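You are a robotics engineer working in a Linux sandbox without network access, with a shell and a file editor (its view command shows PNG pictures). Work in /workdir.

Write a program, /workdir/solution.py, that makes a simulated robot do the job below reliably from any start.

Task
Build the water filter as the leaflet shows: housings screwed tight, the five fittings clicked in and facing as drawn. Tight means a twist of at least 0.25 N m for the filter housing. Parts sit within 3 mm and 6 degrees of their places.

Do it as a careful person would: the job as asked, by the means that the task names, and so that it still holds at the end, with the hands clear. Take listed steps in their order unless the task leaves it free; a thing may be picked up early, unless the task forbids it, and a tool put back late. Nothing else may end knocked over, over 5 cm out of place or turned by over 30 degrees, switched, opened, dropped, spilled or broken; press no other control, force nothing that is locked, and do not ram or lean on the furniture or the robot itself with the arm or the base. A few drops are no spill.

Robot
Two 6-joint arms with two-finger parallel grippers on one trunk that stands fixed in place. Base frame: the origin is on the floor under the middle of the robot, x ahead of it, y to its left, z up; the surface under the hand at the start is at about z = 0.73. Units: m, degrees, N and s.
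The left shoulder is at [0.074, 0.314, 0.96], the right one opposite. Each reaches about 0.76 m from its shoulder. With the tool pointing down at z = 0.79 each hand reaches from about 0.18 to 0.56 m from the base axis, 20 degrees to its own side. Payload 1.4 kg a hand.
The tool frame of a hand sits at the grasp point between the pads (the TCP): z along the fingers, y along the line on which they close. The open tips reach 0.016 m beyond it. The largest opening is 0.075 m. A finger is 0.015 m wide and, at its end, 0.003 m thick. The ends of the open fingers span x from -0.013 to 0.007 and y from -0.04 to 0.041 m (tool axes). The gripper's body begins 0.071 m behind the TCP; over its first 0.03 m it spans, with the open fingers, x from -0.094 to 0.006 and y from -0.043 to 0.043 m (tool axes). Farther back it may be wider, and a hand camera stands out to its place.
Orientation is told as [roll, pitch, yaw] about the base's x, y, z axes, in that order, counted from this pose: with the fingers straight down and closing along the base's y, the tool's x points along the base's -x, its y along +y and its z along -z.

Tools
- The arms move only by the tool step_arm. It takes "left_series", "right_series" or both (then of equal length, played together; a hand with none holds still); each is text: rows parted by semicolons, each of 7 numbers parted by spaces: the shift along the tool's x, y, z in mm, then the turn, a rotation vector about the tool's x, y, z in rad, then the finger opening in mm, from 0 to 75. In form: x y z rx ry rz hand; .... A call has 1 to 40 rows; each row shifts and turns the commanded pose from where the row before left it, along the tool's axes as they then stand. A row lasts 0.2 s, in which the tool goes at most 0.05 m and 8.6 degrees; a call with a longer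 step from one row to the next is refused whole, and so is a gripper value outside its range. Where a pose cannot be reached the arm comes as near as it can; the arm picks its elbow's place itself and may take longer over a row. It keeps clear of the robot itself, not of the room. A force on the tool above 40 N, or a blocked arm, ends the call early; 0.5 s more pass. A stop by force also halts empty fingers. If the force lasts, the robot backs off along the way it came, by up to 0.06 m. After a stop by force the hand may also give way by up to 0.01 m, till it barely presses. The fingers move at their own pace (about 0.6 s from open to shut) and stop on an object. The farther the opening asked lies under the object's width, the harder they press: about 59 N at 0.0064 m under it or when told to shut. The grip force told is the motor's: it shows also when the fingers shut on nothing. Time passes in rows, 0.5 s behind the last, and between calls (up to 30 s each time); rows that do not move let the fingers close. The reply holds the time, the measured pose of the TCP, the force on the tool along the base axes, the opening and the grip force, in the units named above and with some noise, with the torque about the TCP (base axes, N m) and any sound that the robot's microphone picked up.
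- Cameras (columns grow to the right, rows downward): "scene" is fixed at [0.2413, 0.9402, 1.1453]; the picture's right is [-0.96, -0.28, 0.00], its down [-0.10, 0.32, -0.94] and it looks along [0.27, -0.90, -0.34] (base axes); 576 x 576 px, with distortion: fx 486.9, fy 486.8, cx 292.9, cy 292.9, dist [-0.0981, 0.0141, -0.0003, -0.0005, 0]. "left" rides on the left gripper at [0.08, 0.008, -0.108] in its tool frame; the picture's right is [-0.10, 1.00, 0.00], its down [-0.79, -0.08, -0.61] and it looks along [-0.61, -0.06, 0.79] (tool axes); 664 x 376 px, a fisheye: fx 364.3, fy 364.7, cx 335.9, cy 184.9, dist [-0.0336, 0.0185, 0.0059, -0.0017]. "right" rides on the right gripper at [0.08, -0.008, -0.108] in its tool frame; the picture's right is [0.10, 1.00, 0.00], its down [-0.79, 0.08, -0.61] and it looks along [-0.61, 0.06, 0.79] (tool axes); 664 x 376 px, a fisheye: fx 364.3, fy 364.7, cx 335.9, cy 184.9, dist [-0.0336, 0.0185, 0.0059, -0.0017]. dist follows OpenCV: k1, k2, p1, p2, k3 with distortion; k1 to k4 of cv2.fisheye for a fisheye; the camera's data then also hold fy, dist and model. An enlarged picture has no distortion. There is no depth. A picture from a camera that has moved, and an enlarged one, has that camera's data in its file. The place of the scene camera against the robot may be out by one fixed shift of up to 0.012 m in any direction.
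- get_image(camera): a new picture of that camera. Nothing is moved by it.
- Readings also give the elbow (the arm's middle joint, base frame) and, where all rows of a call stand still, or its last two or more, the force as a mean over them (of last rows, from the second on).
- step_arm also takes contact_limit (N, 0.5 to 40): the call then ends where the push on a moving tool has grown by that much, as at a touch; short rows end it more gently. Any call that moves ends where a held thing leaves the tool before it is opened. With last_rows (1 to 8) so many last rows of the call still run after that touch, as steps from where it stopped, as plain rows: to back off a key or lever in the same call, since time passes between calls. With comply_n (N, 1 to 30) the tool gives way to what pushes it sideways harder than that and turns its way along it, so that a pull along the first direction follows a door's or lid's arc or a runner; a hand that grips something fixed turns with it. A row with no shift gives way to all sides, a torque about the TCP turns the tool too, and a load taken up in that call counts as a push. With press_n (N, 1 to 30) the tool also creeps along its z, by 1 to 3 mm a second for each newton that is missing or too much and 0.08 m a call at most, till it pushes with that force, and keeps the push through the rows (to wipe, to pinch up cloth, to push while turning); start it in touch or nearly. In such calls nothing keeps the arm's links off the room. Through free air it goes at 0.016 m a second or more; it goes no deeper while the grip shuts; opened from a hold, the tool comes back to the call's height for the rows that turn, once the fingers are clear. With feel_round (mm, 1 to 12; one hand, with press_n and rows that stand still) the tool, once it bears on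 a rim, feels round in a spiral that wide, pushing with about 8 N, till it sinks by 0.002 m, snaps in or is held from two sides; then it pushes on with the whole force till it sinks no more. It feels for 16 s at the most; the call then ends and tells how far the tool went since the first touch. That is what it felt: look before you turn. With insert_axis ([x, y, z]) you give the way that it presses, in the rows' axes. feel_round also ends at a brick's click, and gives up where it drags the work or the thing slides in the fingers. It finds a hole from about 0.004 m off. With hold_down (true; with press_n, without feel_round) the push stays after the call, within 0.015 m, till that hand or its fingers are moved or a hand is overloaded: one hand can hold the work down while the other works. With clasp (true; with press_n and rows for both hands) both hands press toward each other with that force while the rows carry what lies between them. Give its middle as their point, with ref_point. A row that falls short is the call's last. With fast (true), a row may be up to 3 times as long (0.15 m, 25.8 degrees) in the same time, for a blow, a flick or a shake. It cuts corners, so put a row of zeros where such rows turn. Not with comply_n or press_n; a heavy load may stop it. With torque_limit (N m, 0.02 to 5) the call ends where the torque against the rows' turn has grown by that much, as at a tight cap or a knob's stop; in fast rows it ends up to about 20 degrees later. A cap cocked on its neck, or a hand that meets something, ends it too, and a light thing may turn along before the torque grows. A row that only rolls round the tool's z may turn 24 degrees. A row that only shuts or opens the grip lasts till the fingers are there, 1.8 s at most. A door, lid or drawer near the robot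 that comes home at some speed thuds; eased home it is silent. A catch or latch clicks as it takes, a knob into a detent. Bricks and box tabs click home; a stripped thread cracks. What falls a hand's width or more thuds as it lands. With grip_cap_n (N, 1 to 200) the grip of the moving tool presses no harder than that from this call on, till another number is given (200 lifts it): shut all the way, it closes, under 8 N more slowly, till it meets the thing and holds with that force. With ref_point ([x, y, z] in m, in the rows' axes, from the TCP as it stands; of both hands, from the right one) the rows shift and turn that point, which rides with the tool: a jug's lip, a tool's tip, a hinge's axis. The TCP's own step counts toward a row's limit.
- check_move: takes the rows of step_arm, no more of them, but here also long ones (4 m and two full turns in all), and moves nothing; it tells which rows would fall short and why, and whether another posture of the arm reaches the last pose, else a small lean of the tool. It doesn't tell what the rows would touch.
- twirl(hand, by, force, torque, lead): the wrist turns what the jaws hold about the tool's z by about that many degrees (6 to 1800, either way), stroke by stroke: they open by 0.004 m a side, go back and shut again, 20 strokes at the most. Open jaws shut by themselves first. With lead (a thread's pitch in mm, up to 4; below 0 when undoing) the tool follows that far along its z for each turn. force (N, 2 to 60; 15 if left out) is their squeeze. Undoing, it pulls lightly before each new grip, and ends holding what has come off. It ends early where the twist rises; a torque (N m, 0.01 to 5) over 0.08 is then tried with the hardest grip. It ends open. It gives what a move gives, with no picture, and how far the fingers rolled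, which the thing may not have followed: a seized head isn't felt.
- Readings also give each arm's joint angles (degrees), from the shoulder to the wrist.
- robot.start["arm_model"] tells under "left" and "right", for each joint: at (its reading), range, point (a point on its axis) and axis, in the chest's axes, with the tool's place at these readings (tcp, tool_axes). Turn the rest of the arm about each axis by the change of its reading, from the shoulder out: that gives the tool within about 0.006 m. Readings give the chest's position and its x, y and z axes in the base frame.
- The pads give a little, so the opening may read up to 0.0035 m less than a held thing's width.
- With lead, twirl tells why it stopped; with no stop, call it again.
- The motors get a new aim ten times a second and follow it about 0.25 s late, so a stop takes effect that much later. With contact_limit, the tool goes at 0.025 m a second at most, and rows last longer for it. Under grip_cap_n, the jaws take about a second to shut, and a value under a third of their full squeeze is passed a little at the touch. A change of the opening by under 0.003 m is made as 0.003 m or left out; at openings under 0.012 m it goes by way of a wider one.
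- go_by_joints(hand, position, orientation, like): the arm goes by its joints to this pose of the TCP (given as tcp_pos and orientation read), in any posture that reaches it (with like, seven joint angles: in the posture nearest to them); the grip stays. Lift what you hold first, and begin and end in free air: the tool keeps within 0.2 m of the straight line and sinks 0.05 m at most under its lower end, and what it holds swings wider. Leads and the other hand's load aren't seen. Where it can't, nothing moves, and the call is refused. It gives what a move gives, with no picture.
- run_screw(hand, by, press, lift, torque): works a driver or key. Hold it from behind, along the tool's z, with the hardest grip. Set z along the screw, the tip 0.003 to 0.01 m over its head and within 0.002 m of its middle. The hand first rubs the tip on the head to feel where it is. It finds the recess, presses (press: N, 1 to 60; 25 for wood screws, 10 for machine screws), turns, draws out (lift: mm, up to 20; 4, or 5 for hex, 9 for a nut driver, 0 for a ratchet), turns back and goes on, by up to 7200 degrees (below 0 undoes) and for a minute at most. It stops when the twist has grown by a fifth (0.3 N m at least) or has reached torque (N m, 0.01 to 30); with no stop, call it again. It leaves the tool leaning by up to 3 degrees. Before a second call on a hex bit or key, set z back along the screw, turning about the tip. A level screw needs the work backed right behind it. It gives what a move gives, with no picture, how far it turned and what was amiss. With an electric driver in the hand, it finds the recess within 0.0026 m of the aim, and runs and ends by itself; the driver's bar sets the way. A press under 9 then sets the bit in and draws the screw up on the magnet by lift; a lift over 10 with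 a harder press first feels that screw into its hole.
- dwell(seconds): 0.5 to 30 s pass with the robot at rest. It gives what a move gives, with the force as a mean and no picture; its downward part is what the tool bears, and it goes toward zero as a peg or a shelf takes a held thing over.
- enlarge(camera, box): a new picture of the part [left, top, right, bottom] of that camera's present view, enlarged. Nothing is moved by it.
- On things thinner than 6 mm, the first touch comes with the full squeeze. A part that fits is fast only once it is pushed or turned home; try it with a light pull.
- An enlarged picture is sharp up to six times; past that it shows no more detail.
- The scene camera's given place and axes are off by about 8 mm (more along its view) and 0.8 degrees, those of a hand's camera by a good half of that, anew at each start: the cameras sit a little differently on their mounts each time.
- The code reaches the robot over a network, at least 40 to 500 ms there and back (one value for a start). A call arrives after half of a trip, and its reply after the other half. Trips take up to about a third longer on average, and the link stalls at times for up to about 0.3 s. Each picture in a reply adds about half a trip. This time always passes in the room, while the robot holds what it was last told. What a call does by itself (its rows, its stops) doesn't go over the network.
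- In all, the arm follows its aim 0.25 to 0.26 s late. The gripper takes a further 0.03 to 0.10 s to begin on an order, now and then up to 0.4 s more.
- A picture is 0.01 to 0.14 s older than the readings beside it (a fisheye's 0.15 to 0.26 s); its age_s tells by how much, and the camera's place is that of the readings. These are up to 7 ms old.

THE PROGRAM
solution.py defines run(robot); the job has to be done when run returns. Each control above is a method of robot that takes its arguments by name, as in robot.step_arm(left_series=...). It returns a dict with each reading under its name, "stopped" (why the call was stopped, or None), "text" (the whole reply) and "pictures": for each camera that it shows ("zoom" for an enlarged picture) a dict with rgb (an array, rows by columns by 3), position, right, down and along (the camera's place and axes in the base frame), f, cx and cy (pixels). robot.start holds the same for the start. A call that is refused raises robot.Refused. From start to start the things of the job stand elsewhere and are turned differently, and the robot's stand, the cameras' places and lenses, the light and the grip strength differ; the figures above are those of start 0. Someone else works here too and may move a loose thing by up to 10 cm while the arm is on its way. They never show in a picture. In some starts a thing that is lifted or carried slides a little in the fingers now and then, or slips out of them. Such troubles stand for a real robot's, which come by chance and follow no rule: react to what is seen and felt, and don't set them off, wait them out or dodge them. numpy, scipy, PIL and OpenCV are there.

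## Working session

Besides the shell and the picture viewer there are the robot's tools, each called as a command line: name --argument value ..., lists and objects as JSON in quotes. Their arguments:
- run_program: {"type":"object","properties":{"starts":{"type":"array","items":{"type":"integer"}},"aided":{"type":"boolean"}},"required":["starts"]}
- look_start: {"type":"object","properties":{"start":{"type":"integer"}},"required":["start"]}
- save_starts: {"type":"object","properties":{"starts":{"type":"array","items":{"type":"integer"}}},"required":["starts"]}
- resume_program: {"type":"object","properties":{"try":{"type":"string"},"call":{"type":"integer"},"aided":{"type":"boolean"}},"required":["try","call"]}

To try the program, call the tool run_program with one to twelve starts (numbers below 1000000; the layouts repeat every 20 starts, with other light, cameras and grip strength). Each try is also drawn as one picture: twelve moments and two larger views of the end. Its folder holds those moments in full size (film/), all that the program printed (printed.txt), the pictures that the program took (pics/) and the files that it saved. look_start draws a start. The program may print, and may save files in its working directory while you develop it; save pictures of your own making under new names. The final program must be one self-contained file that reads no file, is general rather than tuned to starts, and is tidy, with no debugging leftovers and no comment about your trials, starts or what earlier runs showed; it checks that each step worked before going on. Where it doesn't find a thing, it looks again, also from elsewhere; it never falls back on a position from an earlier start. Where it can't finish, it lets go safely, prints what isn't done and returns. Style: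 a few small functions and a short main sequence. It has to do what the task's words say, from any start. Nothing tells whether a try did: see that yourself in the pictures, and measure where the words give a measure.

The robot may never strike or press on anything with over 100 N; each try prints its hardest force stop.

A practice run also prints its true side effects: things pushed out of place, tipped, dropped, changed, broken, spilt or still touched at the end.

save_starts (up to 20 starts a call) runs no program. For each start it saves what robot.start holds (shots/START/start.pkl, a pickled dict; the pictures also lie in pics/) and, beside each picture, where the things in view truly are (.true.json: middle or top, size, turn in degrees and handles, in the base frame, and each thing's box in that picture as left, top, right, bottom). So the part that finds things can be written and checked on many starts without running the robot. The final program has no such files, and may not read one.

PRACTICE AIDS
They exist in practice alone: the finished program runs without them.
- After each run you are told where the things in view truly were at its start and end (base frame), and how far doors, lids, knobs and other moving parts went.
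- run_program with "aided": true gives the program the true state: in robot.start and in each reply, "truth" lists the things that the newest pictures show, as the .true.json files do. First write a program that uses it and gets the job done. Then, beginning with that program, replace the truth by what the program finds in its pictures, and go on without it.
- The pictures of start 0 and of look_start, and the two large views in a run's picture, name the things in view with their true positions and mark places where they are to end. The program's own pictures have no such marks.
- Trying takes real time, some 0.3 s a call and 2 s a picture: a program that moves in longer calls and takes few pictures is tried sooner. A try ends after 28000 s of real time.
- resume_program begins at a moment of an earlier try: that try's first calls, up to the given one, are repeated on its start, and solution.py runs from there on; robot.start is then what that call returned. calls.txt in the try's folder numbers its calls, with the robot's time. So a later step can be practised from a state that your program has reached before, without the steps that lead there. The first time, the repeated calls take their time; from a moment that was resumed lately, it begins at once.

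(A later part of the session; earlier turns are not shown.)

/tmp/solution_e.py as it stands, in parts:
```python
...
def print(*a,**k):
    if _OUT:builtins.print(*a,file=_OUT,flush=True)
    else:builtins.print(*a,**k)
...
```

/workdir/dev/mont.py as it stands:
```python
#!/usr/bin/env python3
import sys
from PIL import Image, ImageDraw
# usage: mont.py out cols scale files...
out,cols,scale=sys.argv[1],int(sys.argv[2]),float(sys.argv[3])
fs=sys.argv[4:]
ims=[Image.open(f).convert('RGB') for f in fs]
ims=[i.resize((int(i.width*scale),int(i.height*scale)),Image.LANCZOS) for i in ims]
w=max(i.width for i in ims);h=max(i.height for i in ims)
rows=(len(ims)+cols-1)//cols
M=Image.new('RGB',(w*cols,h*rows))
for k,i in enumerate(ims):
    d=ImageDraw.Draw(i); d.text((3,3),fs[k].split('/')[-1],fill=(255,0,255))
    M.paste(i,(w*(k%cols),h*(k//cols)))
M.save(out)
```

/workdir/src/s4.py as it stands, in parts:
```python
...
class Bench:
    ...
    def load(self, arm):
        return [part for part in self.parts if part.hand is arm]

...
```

```bash
cd /workdir; cat src/s5.py; cat dev/e26.py; cat dev/common.py; cat dev/hooks.py; cat dev/trace.py
```

```text
# ---------------------------------------------------------------- finding things

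# Where a hand looks from: ahead of the robot, out to its own side of the base, height, lean and heading.
VIEWS = [(370, 70, 950, 7, -15), (330, 200, 950, 15, -35), (350, 290, 950, 0, -20), (410, 330, 950, 0, 0),
         (330, 360, 950, -8, 5)]
MORE_VIEWS = [(420, 150, 960, 10, 10), (300, 260, 950, -10, -10), (320, 420, 950, 10, -30), (320, 100, 950, 0, 0)]
TILE = grid((35, 5), (35, 5), (0, 1))


def painted(picture, points, paint, slack):
    colours, shown = picture.colours(points)
    red, green, blue = np.log(colours + 8).T
    tinted = np.hypot(red - green - paint[0], blue - green - paint[1]) < paint[2] * slack
    return shown & tinted & (paint[3] / slack <= colours.max(1)) & (colours.max(1) < paint[4] * slack)


def likely_places(pictures, kind, extent, others=(), slack=1, blur=2):
    """Upright poses within this extent of the base, the one that suits the pictures' colours and edges best first."""
    found = []
    for middle in grid(*[(size, 75) for size in extent], (0, 1)) + (-30, 0, kind.stands):
        places = middle + TILE
        for other in others:
            places = places[other.shape.distances(carry(inverse(other.pose), places + (0, 0, 5))) > 6]
        near = [picture for picture in pictures if np.linalg.norm(picture.pose[:2, 3] - middle[:2]) < 420]
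        for turn in kind.turns if len(places) else ():
            centre = frame(middle, (0, 0, turn))
            poses, scores = np.tile(centre, (len(places), 1, 1)), np.zeros(len(places))
            poses[:, :3, 3] = places
            for picture in near:
                right = painted(picture, places + centre[:3, :3] @ kind.spot, kind.paint, slack)
                edges = picture.visible(kind.shape, centre) if right.any() else np.zeros((0, 6))
                edges = edges if kind is BASE else edges[edges[:, 2] > -0.1]
                if len(edges) > 12:
                    seen = inverse(picture.pose) @ poses[right]
                    scores[right] += edge_scores(picture, edges[::1 + len(edges) // 70], seen, blur)
            found.append((scores.max(), poses[scores.argmax()]))
    return [pose for score, pose in sorted(found, key=lambda entry: -entry[0]) if score > 0]


def find_base(bench, arm):
    """Look for the base with an arm whose errors are not known yet."""
    picture, before, tries = arm.picture(), bench.snapshot(), [(0.68, bench.snapshot())]
    for pose in likely_places([picture], BASE, (80, 230), blur=4)[:4]:
        bench.restore(before)
        arm.errors, arm.placed = np.r_[between(CHEST, inverse(pose) @ arm.own(CHEST)), arm.errors[6:]], True
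        for reaches in (WIDE, NARROW):
            arm.doubt = np.diag(ERROR_SPREAD ** 2)
            bench.match([arm], [picture], [bench.base], reaches)
        tries.append((bench.base.share, bench.snapshot()))
    bench.restore(max(tries, key=lambda entry: entry[0])[1])


def look_round(bench, views):
    """Pictures of the board from both hands, each with its true pose."""
    pictures = []
    for arm in bench.arms:
        bench.park(bench.other(arm))
        for ahead, out, height, lean, heading in views:
            beside = inverse(bench.left.own(np.eye(4)))[1, 3] + out * arm.side
            with suppress(Trouble):
                bench.travel(arm, arm.own(hand_pose((ahead, beside, height), lean, heading * arm.side)))
            if not arm.placed and arm.find_mount() > 0.6:
                find_base(bench, arm)
            if arm.placed:
                pictures += bench.observe([arm])
    return pictures


def measure(bench, part, pose, pictures):
    """Fit a standing part to earlier pictures, from this pose on.
    Returns the share of its edges that were met, how much evidence that is, and the pose found."""
    things = [(thing.shape, thing.pose, 1) for thing in (bench.base, *bench.parts)]
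    part.place, part.spread = pose, STANDING
    for reaches in ((7, 5, 4), (3, 2, 2)):
        sights = [(picture, part.edges_in(picture, things + picture.blockers)) for picture in pictures]
        step, _, met = fit(sights, lambda x: [inverse(picture.pose) @ part.moved(x) for picture in pictures],
                           np.diag(ROUGH) ** 2, reaches=reaches)
        part.place = part.moved(step)
    return share_of(met), met.sum(0) @ (1, -0.4), part.place


def locate(bench, part, pictures, slack, least):
    """Add a part to the bench if the pictures show one of its kind that is not known yet."""
    last, tries = part.place, []
    guesses = likely_places(pictures, part.kind, (150, 450), [bench.base, *bench.parts], slack)[:24]
    for pose in guesses if last is None else [upright(last), *guesses]:
        tries.append(measure(bench, part, pose, pictures))
        if len(tries) > 5 and max(share for share, _, _ in tries) > 0.7:
            break
    best = max(tries, key=lambda entry: entry[0], default=(0, 0, last))
    if best[0] > least - 0.1:
        facings = [measure(bench, part, frame(best[2][:3, 3], (0, 0, turn)), pictures) for turn in part.kind.turns]
        best = max(best, *facings, key=lambda entry: entry[1])
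    part.share, part.place = best[0], best[2] if best[0] > least else last
    if part.share > least:
        bench.parts.append(part)


def search(bench, wanted):
    """Find the base and these parts. For any that are missed, allow for glare and look again from elsewhere."""
    bench.parts, pictures = [part for part in bench.parts if part not in wanted], []
    for views, least in ((VIEWS, 0.62), (MORE_VIEWS, 0.48)):
        pictures += look_round(bench, views)
        for slack, part in itertools.product((1, 1.6, 2.5), wanted):
            if part not in bench.parts:
                locate(bench, part, pictures, slack, least)
        missing = ["base"] * (not all(arm.placed for arm in bench.arms))
        missing += [part.name for part in wanted if part not in bench.parts]
        if not missing:
            return
    raise Trouble("not found: " + ", ".join(missing))
def trial(robot):
    b=Bench(robot);P=known(b);parts=b.parts;b.parts=[];look_round(b,VIEWS[:3]);b.parts=parts;rng=np.random.default_rng(int(robot.start['left_tcp_pos'][0]*1e4))
    for _,part in steps_of_the_leaflet(P)[:3]:
      try:
        hold=choose_hold(b,part,raised(part.goal,RING.mouth),25,roll=20);take(b,part,hold);arm,heading=hold.arm,yaw_of(hold.grasp);collar=turned_by(part.socket,heading+hold.spin)
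        phi=rng.choice([90,90,90,60,120,45,135,-90,-60,-120]);off=2.6*np.array([np.cos(np.radians(phi)),np.sin(np.radians(phi))])
        def at(z):return carried_to(part,turned_by(collar@frame((*off,z)),-heading))
        b.travel(arm,at(35));b.observe([arm],[part]);arm.settle(at(18.5),(1,1,1.5),15);leave(b,part,part.goal,FIXED);print('WEDGE',phi,tr(b,part))
        do(b,fit_ring,part)
      except Trouble as t:print('GAVE UP',t);clear_hands(b)
    for k in range(3):b.parts.append(Part('housing ph%d'%k,HOUSING,COLLARS[k],raised(COLLARS[k],5)))
    for n in('elbow','tap'):
      try:
        p=P[n];do(b,start_fitting,p);s=p.socket;off=rng.choice([-8,8]);p.socket=turned_by(s,off);print('OFF',n,off)
        if not p.hand:hold_in_port(b,p)
        p.hand.move(carried_to(p,raised(p.goal,2.5)),free=False);click_in(b,p);p.socket=s;do(b,fit_fitting,p);print('FINAL',n,b.sounds,tr(b,p))
      except Trouble as t:print('GAVE UP',t);clear_hands(b)
    clear_hands(b)
O=np.array([532.5,55,775])
def known(b):
    P=parts_of_the_kit();at={'ring':[(395,y,753) for y in(267,345,423)],'cap':[(495,y,745) for y in(265,345,425)],'housing':[(595,y,745) for y in(-155,-240,-325)]}
    for n,ps in at.items():
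        for k,p in enumerate(ps):P['%s %d'%(n,k+1)].place=frame(p-O)
    for n,p in(('sediment cartridge',(595,345,745)),('carbon cartridge',(595,425,745)),('resin cartridge',(595,265,745)),('brace',(380,55,745)),('gauge',(385,-265,761)),('drain',(385,-140,761)),('valve',(385,-200,761)),('elbow',(385,-330,761)),('tap',(479,-175,761))):P[n].place=frame(p-O)
    b.parts=list(P.values());share_out(b.parts);return P
def save(b,tag):pickle.dump(state(b),open('state_%s.pkl'%tag,'wb'))
def state(b):
    r=b.left.robot
    return dict(arms=[{k:v for k,v in a.__dict__.items() if k not in('robot','lens','reply','picture','sounds')} for a in b.arms],parts={p.name:{k:(v.name if isinstance(v,Arm) else v) for k,v in p.__dict__.items() if k not in('kind','shape')} for p in b.parts},n=r.n)
def load(b,path):
    st=pickle.load(open('/workdir/runs/'+path,'rb'));P=known(b);b.left.robot.n=st['n']
    for a,d in zip(b.arms,st['arms']):a.__dict__.update(d);a.weight=weight_levers(a.joints,a.side)
    if 'base' in st:
        for a in b.arms:a.errors=a.errors-np.r_[O,np.zeros(21)];a.adrift=False;a.placed=a is b.left
        for n,d in st['parts'].items():
            if n[:3] in('rin','cap','sed','car','res'):
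                p=P[n[:-1]+' %d'%(int(n[-1])+1) if n[-1].isdigit() else n+' cartridge'];p.place=frame(-O)@d['place'] if n[:3]!='rin' else p.goal;p.spread=SEATED
        return P
    for p in b.parts:
        p.__dict__.update(st['parts'][p.name])
        if p.hand:p.hand=getattr(b,p.hand)
    return P
TN={'tap':'spout','rin':'sealing','sed':'sediment','car':'carbon','res':'resin','cap':'cap','hou':'housing','bra':'brace','gau':'gauge','dra':'drain','elb':'elbow','val':'valve'}
def tr(b,part):return truth(b.left.robot,TN[part.name[:3]],part.pose[:3,3]+O)
def f1(v):return '['+' '.join('%.1f'%x for x in v)+']'
def pv(P):return between(np.eye(4),P)
def auto(robot):
    import glob,re
    c=[]
    for f in glob.glob('/workdir/runs/*/out.txt'):
        for tag,t in re.findall(r'STEP (\S+) call \d+ t(\d+)',open(f).read()):
            if abs(int(t)-robot.start['clock'])<2.5:
                p=f.split('/')[-2]+'/state_%s.pkl'%tag;st=pickle.load(open('/workdir/runs/'+p,'rb'))
                c.append((sum(np.abs(d['joints']-np.delete(robot.start[d['name']+'_joint angles'],2)).sum() for d in st['arms']),p,tag))
    e,p,tag=min(c);print('RESUME',p,'%.1f'%e);b=Bench(robot);P=load(b,p)
    steps=steps_of_the_leaflet(P);k=['%s_%s'%(s.__name__,q.name.replace(' ','')) for s,q in steps].index(tag)
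    return b,P,steps[k:]
def carry_on(robot):
    b,P,steps=auto(robot)
    for s,p in steps[:globals().get('NSTEPS')]:
        try:do(b,s,p)
        except Trouble as t:print('GAVE UP',t);clear_hands(b)
    clear_hands(b)
# ---- development hooks
import os,pickle,time,base64,zlib,traceback
np.set_printoptions(precision=2,suppress=True,linewidth=220)
LOG=[]
class Spy:
    def __init__(s,robot):s.r=robot;s.start=dict(robot.start,pictures=robot.start.get('pictures') or pickle.load(open('/workdir/shots/7/start.pkl','rb'))['pictures']);s.Refused=robot.Refused;s.n=0;s.last=robot.start;s.truth=robot.start.get('truth')
    def __getattr__(s,k):
        f=getattr(s.r,k)
        def g(**a):
            r=f(**a);s.n+=1;s.last=r
            if r.get('truth'):s.truth=r['truth']
            extra={k2:v for k2,v in r.items() if k2 not in('pictures','truth','text','stopped','clock','taken','stops so far') and not k2.startswith(('left_','right_','chest','left joints','right joints')) }
            if extra or r.get('stopped'):print('  #',s.n,(r.get('stopped') or '')[:70],str(extra)[:260])
            LOG.append(dict(n=s.n,call=k,args=a,r={k2:v for k2,v in r.items() if k2 not in('pictures','text')}))
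            return r
        return g
def truth(robot,name,near):
    c=[t for t in robot.truth or[] if name in t['name']]
    if not c:return None
    t=min(c,key=lambda t:np.linalg.norm(np.array(t['centre'])*1000-near))
    return 'T%d,%d,%d/%s/%s'%(*(np.array(t['centre'])*1000-O).round(),t.get('yaw'),t.get('tilt'))
def snap(robot,picture,tag,sets=()):
    im=cv2.resize(np.ascontiguousarray(picture.data['rgb']),None,fx=2,fy=2,interpolation=cv2.INTER_CUBIC)
    cols=[(255,0,255),(0,255,255),(255,255,0),(255,0,0),(0,255,0)]
    for i,(e,pose) in enumerate(sets):
        for u in picture.project(carry(inverse(picture.pose)@pose,e[:,:3])):cv2.circle(im,tuple(np.round(((u+.5)*2-.5)*16).astype(int).tolist()),12,cols[i%5],-1,cv2.LINE_AA,4)
    cv2.imwrite('v%04d_%s.jpg'%(robot.n,tag.replace(' ','_')),im[::-1,::-1,::-1],[1,88])

import builtins
_OUT=open('out.txt','w') if not os.path.exists('solution.py') or not os.path.exists('src') else None
def print(*a,**k):
    if _OUT:builtins.print(*a,file=_OUT,flush=True)
    else:builtins.print(*a,**k)
import sys,functools
SPY=[];OBS=[]
def _wrap():
    global press_ring,feel_facing,_obs,choose_hold,choose_stroke,do,locate,find_base,run,_run
    _obs=obs=Bench.observe
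    def observe(b,arms,parts=(),**k):
        st=state(b);A=[a.pose for a in arms];Q=[p.place for p in parts];pics=obs(b,arms,parts,**k);tag=sys._getframe(1).f_code.co_name
        print(' %d %s b%.2f'%(arms[0].robot.n,tag,b.base.share),*[f1(between(P,a.pose)[:3]) for P,a in zip(A,arms)],*['%s %.2f d%s at%s %s'%(p.name[:9],p.share,f1(between(q,p.place)[:3]),f1(pv(p.pose)),tr(b,p) or'') for p,q in list(zip(parts,Q))[:1]],*['%.2f'%p.share for p in parts[1:]],'w%.1f'%arms[0].width)
        for a,pic in zip(arms,pics):snap(a.robot,pic,(parts[0].name[:9] if parts else '')+'_'+tag+'_'+a.name[0],[(p.edges_in(pic,b.blockers(p,a)),p.pose) for p in[b.base,*parts]])
        OBS.append(dict(st=st,tag=tag,arms=[a.name for a in arms],parts=[p.name for p in parts],truth=arms[0].robot.truth,data=[{k:v for k,v in p.data.items() if k!='rgb'} for p in pics],png=[cv2.imencode('.png',np.ascontiguousarray(p.data['rgb']))[1] for p in pics],after=state(b)))
        return pics
    Bench.observe=observe
    mv=Arm.move
    def move(a,*g,**k):
        mv(a,*g,**k);tag=sys._getframe(1).f_code.co_name
        if k.get('free')==False:print('    ~',a.robot.n,tag,'%.0f'%yaw_of(g[-1]),f1(between(g[-1],a.pose)[:3]),'M',a.reply[a.name+'_moment'][2],'w%.1f'%a.width)
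    Arm.move=move
    rb=Arm.rub
    def rub(a,P,*g):
        rb(a,P,*g);print('    rub',a.robot.n,f1(between(P,a.pose)))
    Arm.rub=rub
    pu=Arm.push
    def push(a,P,pt,F):
        n=len(a.sounds);pu(a,P,pt,F);print('    push',a.robot.n,-F,f1(between(P,a.pose)),*a.sounds[n:])
    Arm.push=push
    wa=Bench.watch
    def watch(b,*a):
        r=wa(b,*a);print('  eye',f1(r[0].pose[:3,3]) if r else 'NONE');return r
    Bench.watch=watch
    ch,cs,d,lo,fb=choose_hold,choose_stroke,do,locate,find_base
    def choose_hold(b,part,*a,**k):
        h=ch(b,part,*a,**k)
        print('HOLD',part.name,h.arm.name,'z %.0f lean %.0f head %.0f spin %.0f mark %.1f'%(h.grasp[2,3],np.degrees(np.arccos(-h.grasp[2,2])),yaw_of(h.grasp),h.spin,h.mark))
        return h
    def choose_stroke(b,part):
        r=cs(b,part);print('STROKE',r[0].name,r[1],r[2][0],r[2][-1]);return r
    def do(b,step,part):
        r=b.left.robot;tag='%s_%s'%(step.__name__,part.name.replace(' ',''))
        b.left.drive([],1);save(b,tag);print('STEP',tag,'call',r.n,'t%.0f cpu%.0f'%(b.left.reply['clock'],time.process_time()))
        return d(b,step,part)
    def locate(b,part,pics,*sl):
        lo(b,part,pics,*sl);print('  found',part.name,'%.2f'%part.share,f1(pv(part.pose)[[0,1,5]]+(*O[:2],0)) if part in b.parts else 'NO')
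    def find_base(b,a):
        fb(b,a);print('  base',a.name,a.placed,'%.2f'%b.base.share,f1(a.errors[:12]))
    pr=press_ring
    def press_ring(b,a,c):
        r=pr(b,a,c);print('    down %.2f'%darkness(r,c,27.8),truth(SPY[0],'sealing',c[:3,3]+O));return r
    ff=feel_facing
    def feel_facing(b,p):
        ff(b,p);print('TOUCH %.1f'%yaw_of(p.pose))
    _run=run
    def run(robot,f=None):
        robot=Spy(robot);SPY[:]=[robot]
        try:(f or (globals().get('trial') or (carry_on if robot.start['clock']>1 else _run)))(robot)
        except Exception:print(traceback.format_exc())
        print('END t%.0f cpu%.0f'%(robot.last.get('clock',0),time.process_time()));pickle.dump(LOG,open('log.pkl','wb'));pickle.dump(OBS,open('obs.pkl','wb'))
_wrap()
```

```bash
cd /workdir; for s in 1 2 5 6 23; do echo == $s; grep -n "STEP start_fitting_tap" -A22 runs/048_start$s/out.txt | cut -c1-200; done
```

```text
== 1
114:STEP start_fitting_tap call 278 t692 cpu47
115-HOLD tap right z 42 lean 55 head -20 spin 0 mark -8.8
116- 281 seize b0.94 [-0.6 2.4 -0.4] tap 0.46 d[0.4 5.5 -0.9] at[-53.1 -224.5 -14.9 -0.1 0.0 -0.6]  w30.8
117-Trying again: the tap is not in the fingers.
118- 293 look_round b0.88 [1.0 0.1 -0.2] w67.2
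119- 295 look_round b0.88 [0.5 0.5 0.3] w67.2
120- 297 look_round b0.88 [-0.1 1.0 0.6] w67.2
121- 299 look_round b0.89 [0.8 -0.5 0.8] w67.2
122- 301 look_round b0.81 [0.6 1.6 0.8] w67.2
123- 304 look_round b0.76 [2.9 -0.8 -1.0] w14.0
124- 306 look_round b0.81 [0.3 0.6 0.4] w14.0
125- 308 look_round b0.60 [-0.2 1.1 0.1] w14.0
126- 310 look_round b0.83 [-0.5 1.3 -0.0] w14.0
127- 312 look_round b0.76 [0.3 0.0 0.2] w14.0
128-  found tap 0.32 NO
129-  found tap 0.32 NO
130-  found tap 0.32 NO
131- 315 look_round b0.92 [0.4 -1.0 0.4] w67.2
132- 317 look_round b0.88 [0.6 0.9 0.6] w67.2
133- 319 look_round b0.79 [-3.7 2.5 1.3] w67.2
134- 321 look_round b0.85 [2.6 -3.0 -0.4] w67.2
135- 324 look_round b0.85 [-0.2 -0.5 -0.2] w14.0
136- 326 look_round b0.56 [0.9 0.2 0.6] w14.0
== 2
191:STEP start_fitting_tap call 466 t1172 cpu63
192-HOLD tap right z 42 lean 55 head -20 spin 0 mark -10.5
193- 469 seize b0.97 [-1.1 1.9 0.2] tap 0.36 d[0.7 5.0 -1.4] at[-52.8 -225.0 -15.4 -0.0 0.1 0.3]  w30.8
194-Trying again: the tap is not where it was.
195- 478 look_round b0.88 [0.3 -0.6 0.4] w67.2
196- 480 look_round b0.88 [-0.3 -0.4 0.6] w67.2
197- 482 look_round b0.91 [0.1 0.1 0.5] w67.2
198- 484 look_round b0.91 [-0.0 -0.2 0.5] w67.2
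199- 486 look_round b0.92 [0.1 1.1 0.8] w67.2
200- 489 look_round b0.95 [0.3 0.8 -0.6] w44.9
201- 491 look_round b0.98 [-0.2 0.3 0.3] w44.9
202- 493 look_round b0.80 [0.1 0.9 0.4] w44.9
203- 495 look_round b0.84 [-0.8 0.4 0.5] w44.9
204- 497 look_round b0.82 [0.6 0.2 0.5] w44.9
205-  found tap 0.34 NO
206-  found tap 0.34 NO
207-  found tap 0.34 NO
208- 500 look_round b0.89 [0.1 -0.7 -0.0] w67.2
209- 502 look_round b0.93 [0.7 0.1 0.6] w67.2
210- 504 look_round b0.70 [-0.6 -0.6 -0.4] w67.2
211- 506 look_round b0.86 [0.4 0.1 -0.0] w67.2
212- 509 look_round b0.88 [-0.2 1.0 -0.1] w44.9
213- 511 look_round b0.89 [0.8 0.2 0.6] w44.9
== 5
206:STEP start_fitting_tap call 484 t1374 cpu55
207-HOLD tap right z 42 lean 55 head -20 spin 0 mark -9.3
208- 487 seize b0.99 [-0.6 -0.1 -0.5] tap 0.39 d[1.0 -1.1 -1.7] at[-52.5 -231.1 -15.7 0.4 0.0 0.5]  w30.7
209-Trying again: the tap is not where it was.
210- 496 look_round b0.89 [0.3 0.9 -0.0] w67.0
211- 498 look_round b0.90 [0.1 -0.0 0.5] w67.0
212- 500 look_round b0.85 [-0.2 -0.2 0.3] w67.0
213- 502 look_round b0.92 [0.0 -1.8 0.5] w67.0
214- 504 look_round b0.92 [0.3 0.3 0.6] w67.0
215- 506 look_round b0.97 [0.1 0.5 0.2] w45.0
216- 508 look_round b0.96 [-0.6 0.5 0.3] w45.0
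217- 510 look_round b0.85 [0.3 0.6 0.6] w45.0
218- 512 look_round b0.86 [-0.1 0.4 0.4] w45.0
219- 514 look_round b0.86 [0.4 0.4 0.7] w45.0
220-  found tap 0.40 NO
221-  found tap 0.40 NO
222-  found tap 0.40 NO
223- 517 look_round b0.90 [-0.4 -0.3 0.0] w67.0
224- 519 look_round b0.90 [0.7 0.0 0.4] w67.0
225- 521 look_round b0.84 [0.6 -0.7 0.6] w67.0
226- 523 look_round b0.85 [0.4 1.0 0.1] w67.0
227- 526 look_round b0.90 [0.1 0.6 -0.0] w45.0
228- 528 look_round b0.93 [0.5 0.6 0.5] w45.0
== 6
150:STEP start_fitting_tap call 351 t937 cpu60
151-HOLD tap right z 42 lean 55 head -20 spin 0 mark -9.9
152- 354 seize b0.98 [-0.7 -0.0 -0.3] tap 0.46 d[0.7 -0.6 -1.8] at[-52.8 -230.6 -15.8 0.2 0.1 1.1]  w30.8
153-Trying again: the tap is not in the fingers.
154- 367 look_round b0.77 [1.4 0.9 0.1] w67.1
155- 369 look_round b0.79 [0.3 -0.4 0.4] w67.1
156- 371 look_round b0.78 [0.1 0.2 0.5] w67.1
157- 373 look_round b0.90 [0.3 -0.4 1.1] w67.1
158- 375 look_round b0.81 [1.0 0.4 0.9] w67.1
159- 377 look_round b0.84 [-0.5 0.3 -0.5] w14.0
160- 379 look_round b0.74 [-0.1 0.6 0.2] w14.0
161- 381 look_round b0.79 [-0.2 1.0 0.0] w14.0
162- 383 look_round b0.87 [-0.7 0.3 0.2] w14.0
163- 385 look_round b0.75 [0.6 -0.3 0.3] w14.0
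164-  found tap 0.37 NO
165-  found tap 0.37 NO
166-  found tap 0.37 NO
167- 388 look_round b0.90 [-0.1 -0.6 -0.0] w67.1
168- 390 look_round b0.77 [1.1 -0.1 0.5] w67.1
169- 392 look_round b0.87 [0.4 -0.1 0.5] w67.1
170- 394 look_round b0.74 [0.5 0.4 -0.1] w67.1
171- 397 look_round b0.91 [-0.3 -0.3 -0.1] w14.0
172- 399 look_round b0.76 [0.4 0.4 0.4] w14.0
== 23
106:STEP start_fitting_tap call 267 t654 cpu36
107-HOLD tap right z 42 lean 55 head -20 spin 0 mark -9.8
108- 270 seize b0.98 [-1.7 3.0 -1.4] tap 0.42 d[1.7 4.6 -1.7] at[-51.8 -225.4 -15.7 0.1 0.1 -0.1]  w30.8
109-Trying again: the tap is not in the fingers.
110- 283 look_round b0.87 [0.6 -0.4 0.3] w67.0
111- 285 look_round b0.86 [-0.2 -0.3 0.2] w67.0
112- 287 look_round b0.96 [-0.0 0.0 0.6] w67.0
113- 289 look_round b0.86 [-0.0 0.1 0.6] w67.0
114- 291 look_round b0.85 [0.9 0.2 1.0] w67.0
115- 293 look_round b0.88 [0.6 -1.6 0.1] w14.0
116- 295 look_round b0.91 [-0.5 0.3 0.1] w14.0
117- 297 look_round b0.89 [0.3 -0.2 -0.0] w14.0
118- 299 look_round b0.89 [-0.2 1.0 -0.1] w14.0
119- 301 look_round b0.87 [0.5 0.6 0.2] w14.0
120-  found tap 0.47 NO
121-  found tap 0.47 NO
122-  found tap 0.47 NO
123- 304 look_round b0.90 [0.3 -0.9 0.3] w67.0
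124- 306 look_round b0.90 [0.8 -0.2 0.6] w67.0
125- 308 look_round b0.92 [-0.8 0.4 -0.5] w67.0
126- 310 look_round b0.83 [1.3 0.5 0.4] w67.0
127- 313 look_round b0.90 [0.0 -0.9 -0.1] w14.0
128- 315 look_round b0.85 [0.1 0.4 0.3] w14.0
```

```bash
cd /workdir; ls runs/048_start1 | head -100 | tr '\n' ' '; echo; python3 dev/mont.py /tmp/m.png 2 0.6 runs/048_start1/v0281* runs/048_start2/v0469* runs/048_start5/v0487* runs/048_start4/$(ls runs/048_start4 | grep tap_seize | head -1); grep -n "STEP start_fitting_tap" -A8 runs/048_start4/out.txt
```

```text
calls.txt film film.png log.pkl obs.pkl out.txt pics printed.txt solution.py state_fit_fitting_elbow.pkl state_fit_ring_ring1.pkl state_fit_ring_ring2.pkl state_fit_ring_ring3.pkl state_start_fitting_elbow.pkl state_start_fitting_tap.pkl v0006__look_round_l.jpg v0008__look_round_l.jpg v0010__look_round_l.jpg v0017__look_round_r.jpg v0019__look_round_r.jpg v0021__look_round_r.jpg v0024_ring_1_seize_l.jpg v0030_ring_1_take_l.jpg v0032_ring_1_trial_l.jpg v0037_ring_1_leave_l.jpg v0042__press_ring_l.jpg v0047__press_ring_l.jpg v0056_ring_1_hook_ring_l.jpg v0069_ring_1_hook_ring_l.jpg v0071_ring_1_hook_ring_l.jpg v0078_ring_1_hook_ring_l.jpg v0080_ring_1_hook_ring_l.jpg v0087_ring_1_hook_ring_l.jpg v0089_ring_1_hook_ring_l.jpg v0093_ring_1_hook_ring_l.jpg v0095_ring_1_hook_ring_l.jpg v0102_ring_1_hook_ring_l.jpg v0104_ring_1_hook_ring_l.jpg v0108_ring_1_hook_ring_l.jpg v0112_ring_1_leave_l.jpg v0119__press_ring_l.jpg v0121_ring_2_seize_l.jpg v0128_ring_2_take_l.jpg v0130_ring_2_trial_l.jpg v0139_ring_2_leave_l.jpg v0144__press_ring_l.jpg v0146_ring_3_seize_l.jpg v0153_ring_3_take_l.jpg v0155_ring_3_trial_l.jpg v0167_ring_3_leave_l.jpg v0193_elbow_seize_r.jpg v0200_elbow_take_r.jpg v0206_elbow_bring_l.jpg v0206_elbow_bring_r.jpg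 v0209_elbow_enter_l.jpg v0209_elbow_enter_r.jpg v0218_elbow_enter_l.jpg v0218_elbow_enter_r.jpg v0232_elbow_leave_r.jpg v0235_elbow_seize_l.jpg v0248_elbow_leave_l.jpg v0251_elbow_seize_l.jpg v0263_elbow_leave_l.jpg v0265_elbow_seize_l.jpg v0277_elbow_leave_l.jpg v0281_tap_seize_r.jpg v0293__look_round_l.jpg v0295__look_round_l.jpg v0297__look_round_l.jpg v0299__look_round_l.jpg v0301__look_round_l.jpg v0304__look_round_r.jpg v0306__look_round_r.jpg v0308__look_round_r.jpg v0310__look_round_r.jpg v0312__look_round_r.jpg v0315__look_round_l.jpg v0317__look_round_l.jpg v0319__look_round_l.jpg v0321__look_round_l.jpg v0324__look_round_r.jpg v0326__look_round_r.jpg v0328__look_round_r.jpg v0330__look_round_r.jpg 
152:STEP start_fitting_tap call 353 t824 cpu50
153-HOLD tap right z 42 lean 55 head -10 spin 0 mark -8.5
154- 356 seize b0.99 [0.4 2.5 -0.2] tap 0.72 d[2.9 -0.8 0.0] at[-50.6 -230.8 -14.0 0.8 -0.1 -4.1]  w30.7
155- 363 take b0.99 [0.5 -0.9 -0.2] tap 0.76 d[-0.7 0.2 -1.0] at[-53.6 -231.1 24.8 0.0 1.8 -0.3]  w10.9
156-  eye [-75.9 112.8 177.5]
157- 367 bring b0.99 [0.8 -0.4 -0.3] [1.5 2.3 0.0] tap 0.72 d[0.2 -0.3 -0.4] at[-49.9 -121.8 31.7 -0.2 1.0 0.4]  w10.9
158- 370 enter b0.99 [-0.5 0.2 -0.4] [0.0 0.0 0.1] tap 0.78 d[0.1 0.6 -0.7] at[-47.8 -119.6 21.6 0.5 -1.0 2.5]  w10.9
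159-    rub 372 [-1.9 -1.5 1.9 -0.2 0.2 0.2]
160-    push 374 -4 [1.5 0.9 5.5 0.2 -0.5 0.0]
```

View /tmp/m.png

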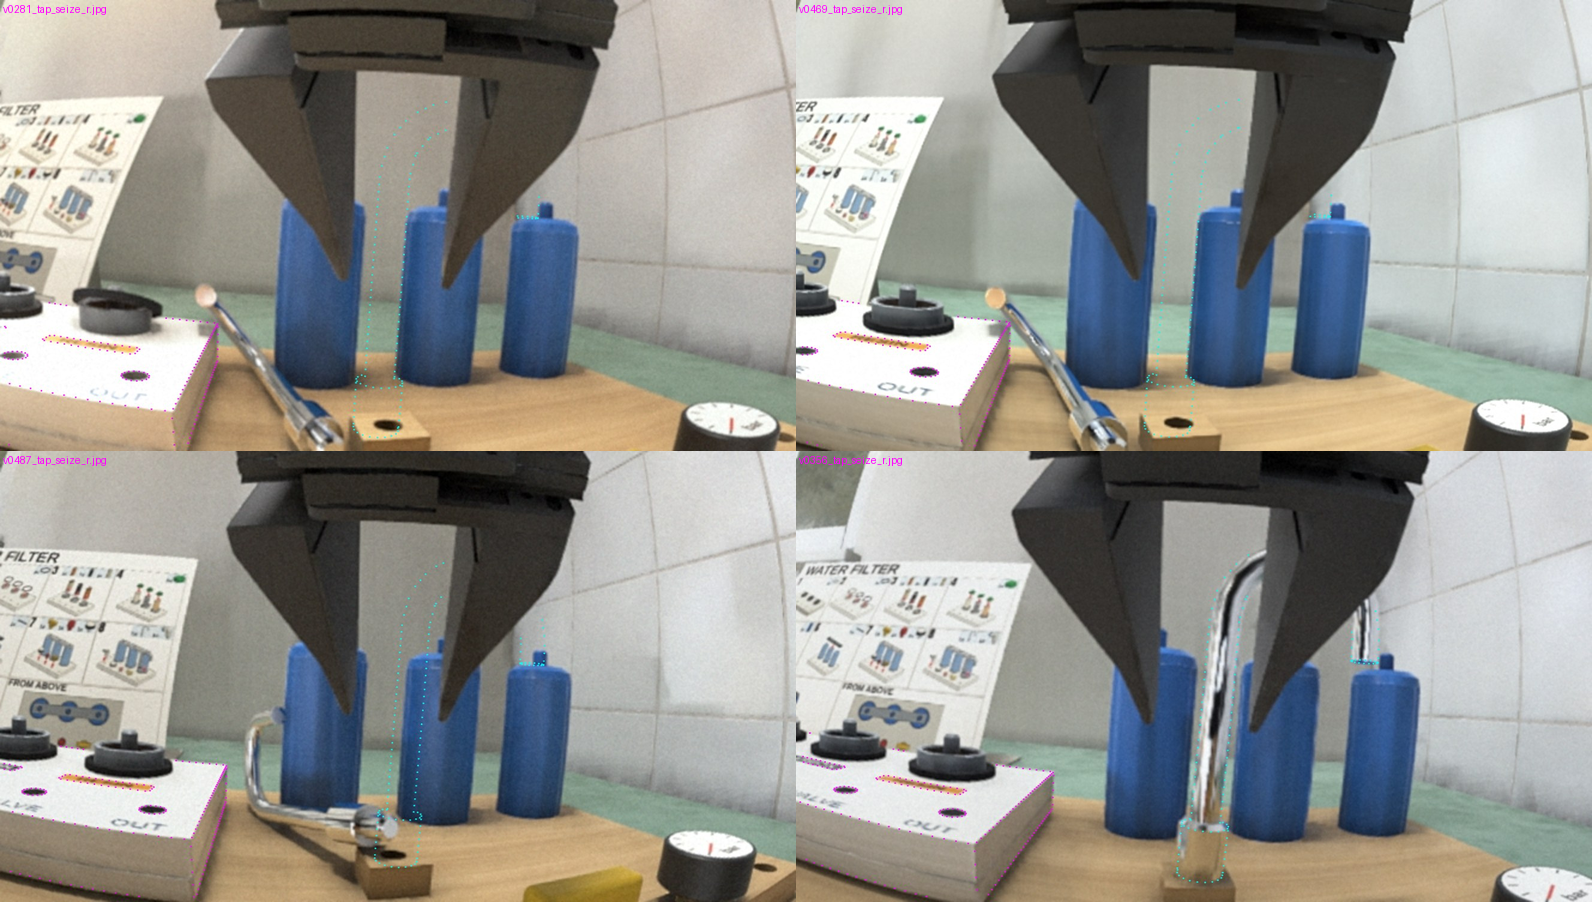

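```bash
cd /workdir; cat > /tmp/t1.py <<'E'
import pickle,sys,numpy as np
for s in (1,2,5,6,23,4):
    L=pickle.load(open(f'runs/048_start{s}/log.pkl','rb'));last=None
    print('start',s)
    for e in L:
        t=[x for x in e['r'].get('truth') or [] if 'spout' in x['name'] or 'tap' in x['name']]
        if t:
            c=np.round(np.array(t[0]['centre'])*1000)
            if last is None or np.abs(c-last).max()>2:print('  ',e['n'],e['call'],c,t[0].get('tilt'),t[0]['name']);last=c
        if e['r'].get('heard'):print('   heard',e['n'],e['r']['heard'][:60])
E
python3 /tmp/t1.py | head -70; sed -n 60,116p runs/048_start1/out.txt | cut -c1-170
```

```text
start 1
   heard 243 snap
   heard 258 pop
   heard 272 snap
start 2
   heard 448 snap
   heard 460 pop
   heard 463 snap
start 5
   heard 451 snap
   heard 463 pop
   heard 478 snap
start 6
   heard 333 snap
   heard 345 pop
   heard 348 snap
start 23
   heard 249 snap
   heard 261 pop
   heard 264 snap
start 4
   heard 320 snap
   heard 333 pop
   heard 347 snap
   heard 400 snap
 144 press_ring b0.90 [0.4 -0.3 0.0] w50.4
    down 1.00 T34,1,2/-120.0/0
HOLD ring 3 left z 18 lean 36 head -0 spin -40 mark -16.6
 146 seize b0.92 [-1.1 -0.3 -1.1] ring 3 0.75 d[-0.4 0.2 0.2] at[-137.9 368.2 -21.8 0.0 -0.0 -0.0] T-138,368,-20/-90.0/0 w18.5
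 153 take b0.90 [-0.5 -0.0 -0.1] ring 3 0.74 d[-0.4 -0.3 -0.6] at[-139.2 368.8 20.1 0.8 0.1 0.1] T-138,368,22/-89.0/1 w3.8
 155 trial b0.81 [0.1 -1.1 -0.5] ring 3 0.82 d[-0.1 0.1 -0.0] at[38.0 -84.8 32.9 -0.3 -0.6 -40.0] T38,-86,35/-129.0/1 w3.8
 167 leave b0.81 [-0.0 -0.6 0.4] ring 3 0.28 d[0.0 -0.0 0.0] at[34.5 -85.0 0.0 0.0 0.0 -0.0] T38,-85,13/-127.0/21 w18.9
WEDGE 60 T38,-85,13/-127.0/21
STEP fit_ring_ring3 call 168 t436 cpu32
HOLD ring 3 right z 18 lean 36 head 10 spin 10 mark -28.7
  # 170  {'right hand out of reach, approached as far as the arm can': 'row 2 (row 2: the arm would meet the other arm; short by 0.004 m and 0.0 degrees)'}
Trying again: the right arm was held up (row 2 (row 2: the arm would meet the other arm; short by 0.004 m and 0.0 degrees)).
  # 175  {'left hand out of reach, approached as far as the arm can': 'row 3 (row 3: the arm would meet the other arm; short by 0.004 m and 0.0 degrees)'}
  # 177  {'right hand out of reach, approached as far as the arm can': 'row 1 (row 1: the arm would meet the other arm; short by 0.019 m and 4.0 degrees)'}
  # 178  {'left hand out of reach, approached as far as the arm can': 'row 1 (row 1: the arm would meet the other arm; short by 0.007 m and 1.0 degrees)'}
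GAVE UP the left arm was held up (row 1 (row 1: the arm would meet the other arm; short by 0.007 m and 1.0 degrees))
  # 181  {'left hand out of reach, approached as far as the arm can': 'row 1 (row 1: the arm would meet the other arm; short by 0.014 m and 1.0 degrees)'}
STEP start_fitting_elbow call 191 t491 cpu33
HOLD elbow right z 22 lean 45 head 77 spin -27 mark -49.6
 193 seize b0.51 [-2.6 1.1 2.5] elbow 0.54 d[-0.7 -0.5 0.1] at[-148.2 -385.5 -13.9 0.0 -0.0 -1.9] T-148,-375,-5/-90.0/0 w39.9
 200 take b0.90 [-0.4 -0.9 -0.7] elbow 0.43 d[-0.0 -0.7 -5.0] at[-145.1 -392.0 33.7 0.9 -1.9 -2.4] T-142,-378,41/-89.0/1 w18.5
  eye [-172.6 240.2 69.6]
 206 bring b0.84 [-1.5 -5.3 -1.7] [-0.2 0.8 -0.7] elbow 0.57 d[-5.0 1.2 5.3] at[-46.2 121.0 30.4 -0.5 0.9 -26.4] T-42,130,41/-114.0/4 w18.5
 209 enter b0.83 [-1.1 0.2 -0.8] [-0.0 0.0 0.0] elbow 0.51 d[-0.6 -0.4 -1.1] at[-46.1 120.9 20.6 -2.3 1.2 -26.2] T-42,130,30/-115.0/3 w18.5
    rub 211 [-2.9 -2.0 2.4 -0.1 0.1 0.0]
    push 213 -4 [1.7 0.6 4.4 0.3 -0.3 -0.1]
 218 enter b0.79 [0.6 -0.5 -0.7] [-0.0 -0.0 0.1] elbow 0.60 d[-0.8 0.0 -0.5] at[-46.8 120.0 17.6 -1.2 -0.4 -26.5] T-42,129,26/-116.0/1 w18.5
    rub 223 [-0.1 -0.5 -1.2 -0.0 0.1 -0.1]
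    push 225 -4 [0.7 -0.2 0.0 0.1 -0.2 -0.0]
    push 228 -4 [-0.9 0.4 -0.1 -0.1 0.1 0.0]
 232 leave b0.76 [-0.6 0.9 -0.1] elbow 0.62 d[0.2 -0.2 -0.5] at[-45.3 121.8 2.0 -0.6 -0.0 -29.1] T-42,131,10/-117.0/0 w33.6
OFF elbow -8
HOLD elbow left z 24 lean 35 head -0 spin 0 mark -1.1
 235 seize b0.95 [-0.1 -0.1 0.4] elbow 0.81 d[-0.1 -0.1 -0.6] at[-45.4 121.8 1.3 -0.4 -0.8 -26.8] T-42,131,10/-117.0/0 w58.8
    ~ 240 trial -8 [0.4 0.8 0.2] M -0.1 w37.8
    push 242 -10 [0.2 1.1 -0.6 0.2 -0.1 0.1]
  # 243  {'heard': 'snap'}
    push 244 -24 [0.2 1.2 -1.6 0.3 0.1 0.3] snap
 248 leave b0.93 [-0.1 -0.4 0.3] elbow 0.84 d[-0.1 0.0 -0.1] at[-45.6 122.0 -0.1 0.4 -0.7 -7.1] T-44,132,9/-98.0/0 w52.8
STEP fit_fitting_elbow call 249 t632 cpu46
HOLD elbow left z 24 lean 35 head -0 spin 0 mark -1.4
 251 seize b0.93 [-0.5 -0.8 0.0] elbow 0.88 d[0.1 0.0 0.0] at[-45.5 122.0 -0.0 0.4 -1.2 -6.9] T-44,132,9/-98.0/0 w58.8
  # 258  {'heard': 'pop'}
    ~ 258 turn_square 2 [-0.9 -0.5 1.1] M -0.12 w38.1
    ~ 259 turn_square 0 [-0.3 0.1 1.0] M 0.03 w38.1
 263 leave b0.93 [1.2 0.0 1.0] elbow 0.77 d[0.0 -0.3 1.6] at[-45.5 121.7 1.6 0.5 -1.0 -3.0] T-46,131,10/-94.0/0 w53.2
HOLD elbow left z 24 lean 35 head -0 spin 0 mark -1.6
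 265 seize b0.94 [0.5 0.2 -0.0] elbow 0.89 d[-0.1 -0.1 0.3] at[-45.5 121.5 2.0 0.3 -2.0 -1.7] T-46,131,10/-94.0/0 w59.2
    ~ 269 turn_square 0 [-0.5 0.8 0.0] M -0.05 w38.1
    push 271 -10 [-0.3 0.8 0.2 0.3 0.2 0.0]
  # 272  {'heard': 'snap'}
    push 273 -24 [-0.8 1.2 -1.3 0.1 0.4 0.0] snap
 277 leave b0.93 [1.0 0.4 0.6] elbow 0.75 d[-0.1 -0.2 0.3] at[-45.6 121.8 0.3 0.5 -0.8 -0.8] T-48,131,9/-92.0/0 w53.2
FINAL elbow ['snap', 'pop', 'snap'] T-48,131,9/-92.0/0
STEP start_fitting_tap call 278 t692 cpu47
HOLD tap right z 42 lean 55 head -20 spin 0 mark -8.8
 281 seize b0.94 [-0.6 2.4 -0.4] tap 0.46 d[0.4 5.5 -0.9] at[-53.1 -224.5 -14.9 -0.1 0.0 -0.6]  w30.8
```

```bash
cd /workdir; python3 dev/mont.py /tmp/m.png 3 0.4 runs/048_start1/v0021* runs/048_start1/v0193* runs/048_start1/v0200* runs/048_start1/v0206_elbow_bring_l* runs/048_start1/v0206_elbow_bring_r* runs/048_start1/v0235*; ls runs/048_start1/film; grep -n "spout\|tap" runs/048_start1/printed.txt | head
```

```text
00_0s.png
01_36s.png
02_65s.png
03_100s.png
04_146s.png
05_209s.png
06_264s.png
07_372s.png
08_521s.png
09_679s.png
10_755s.png
11_904s.png
```

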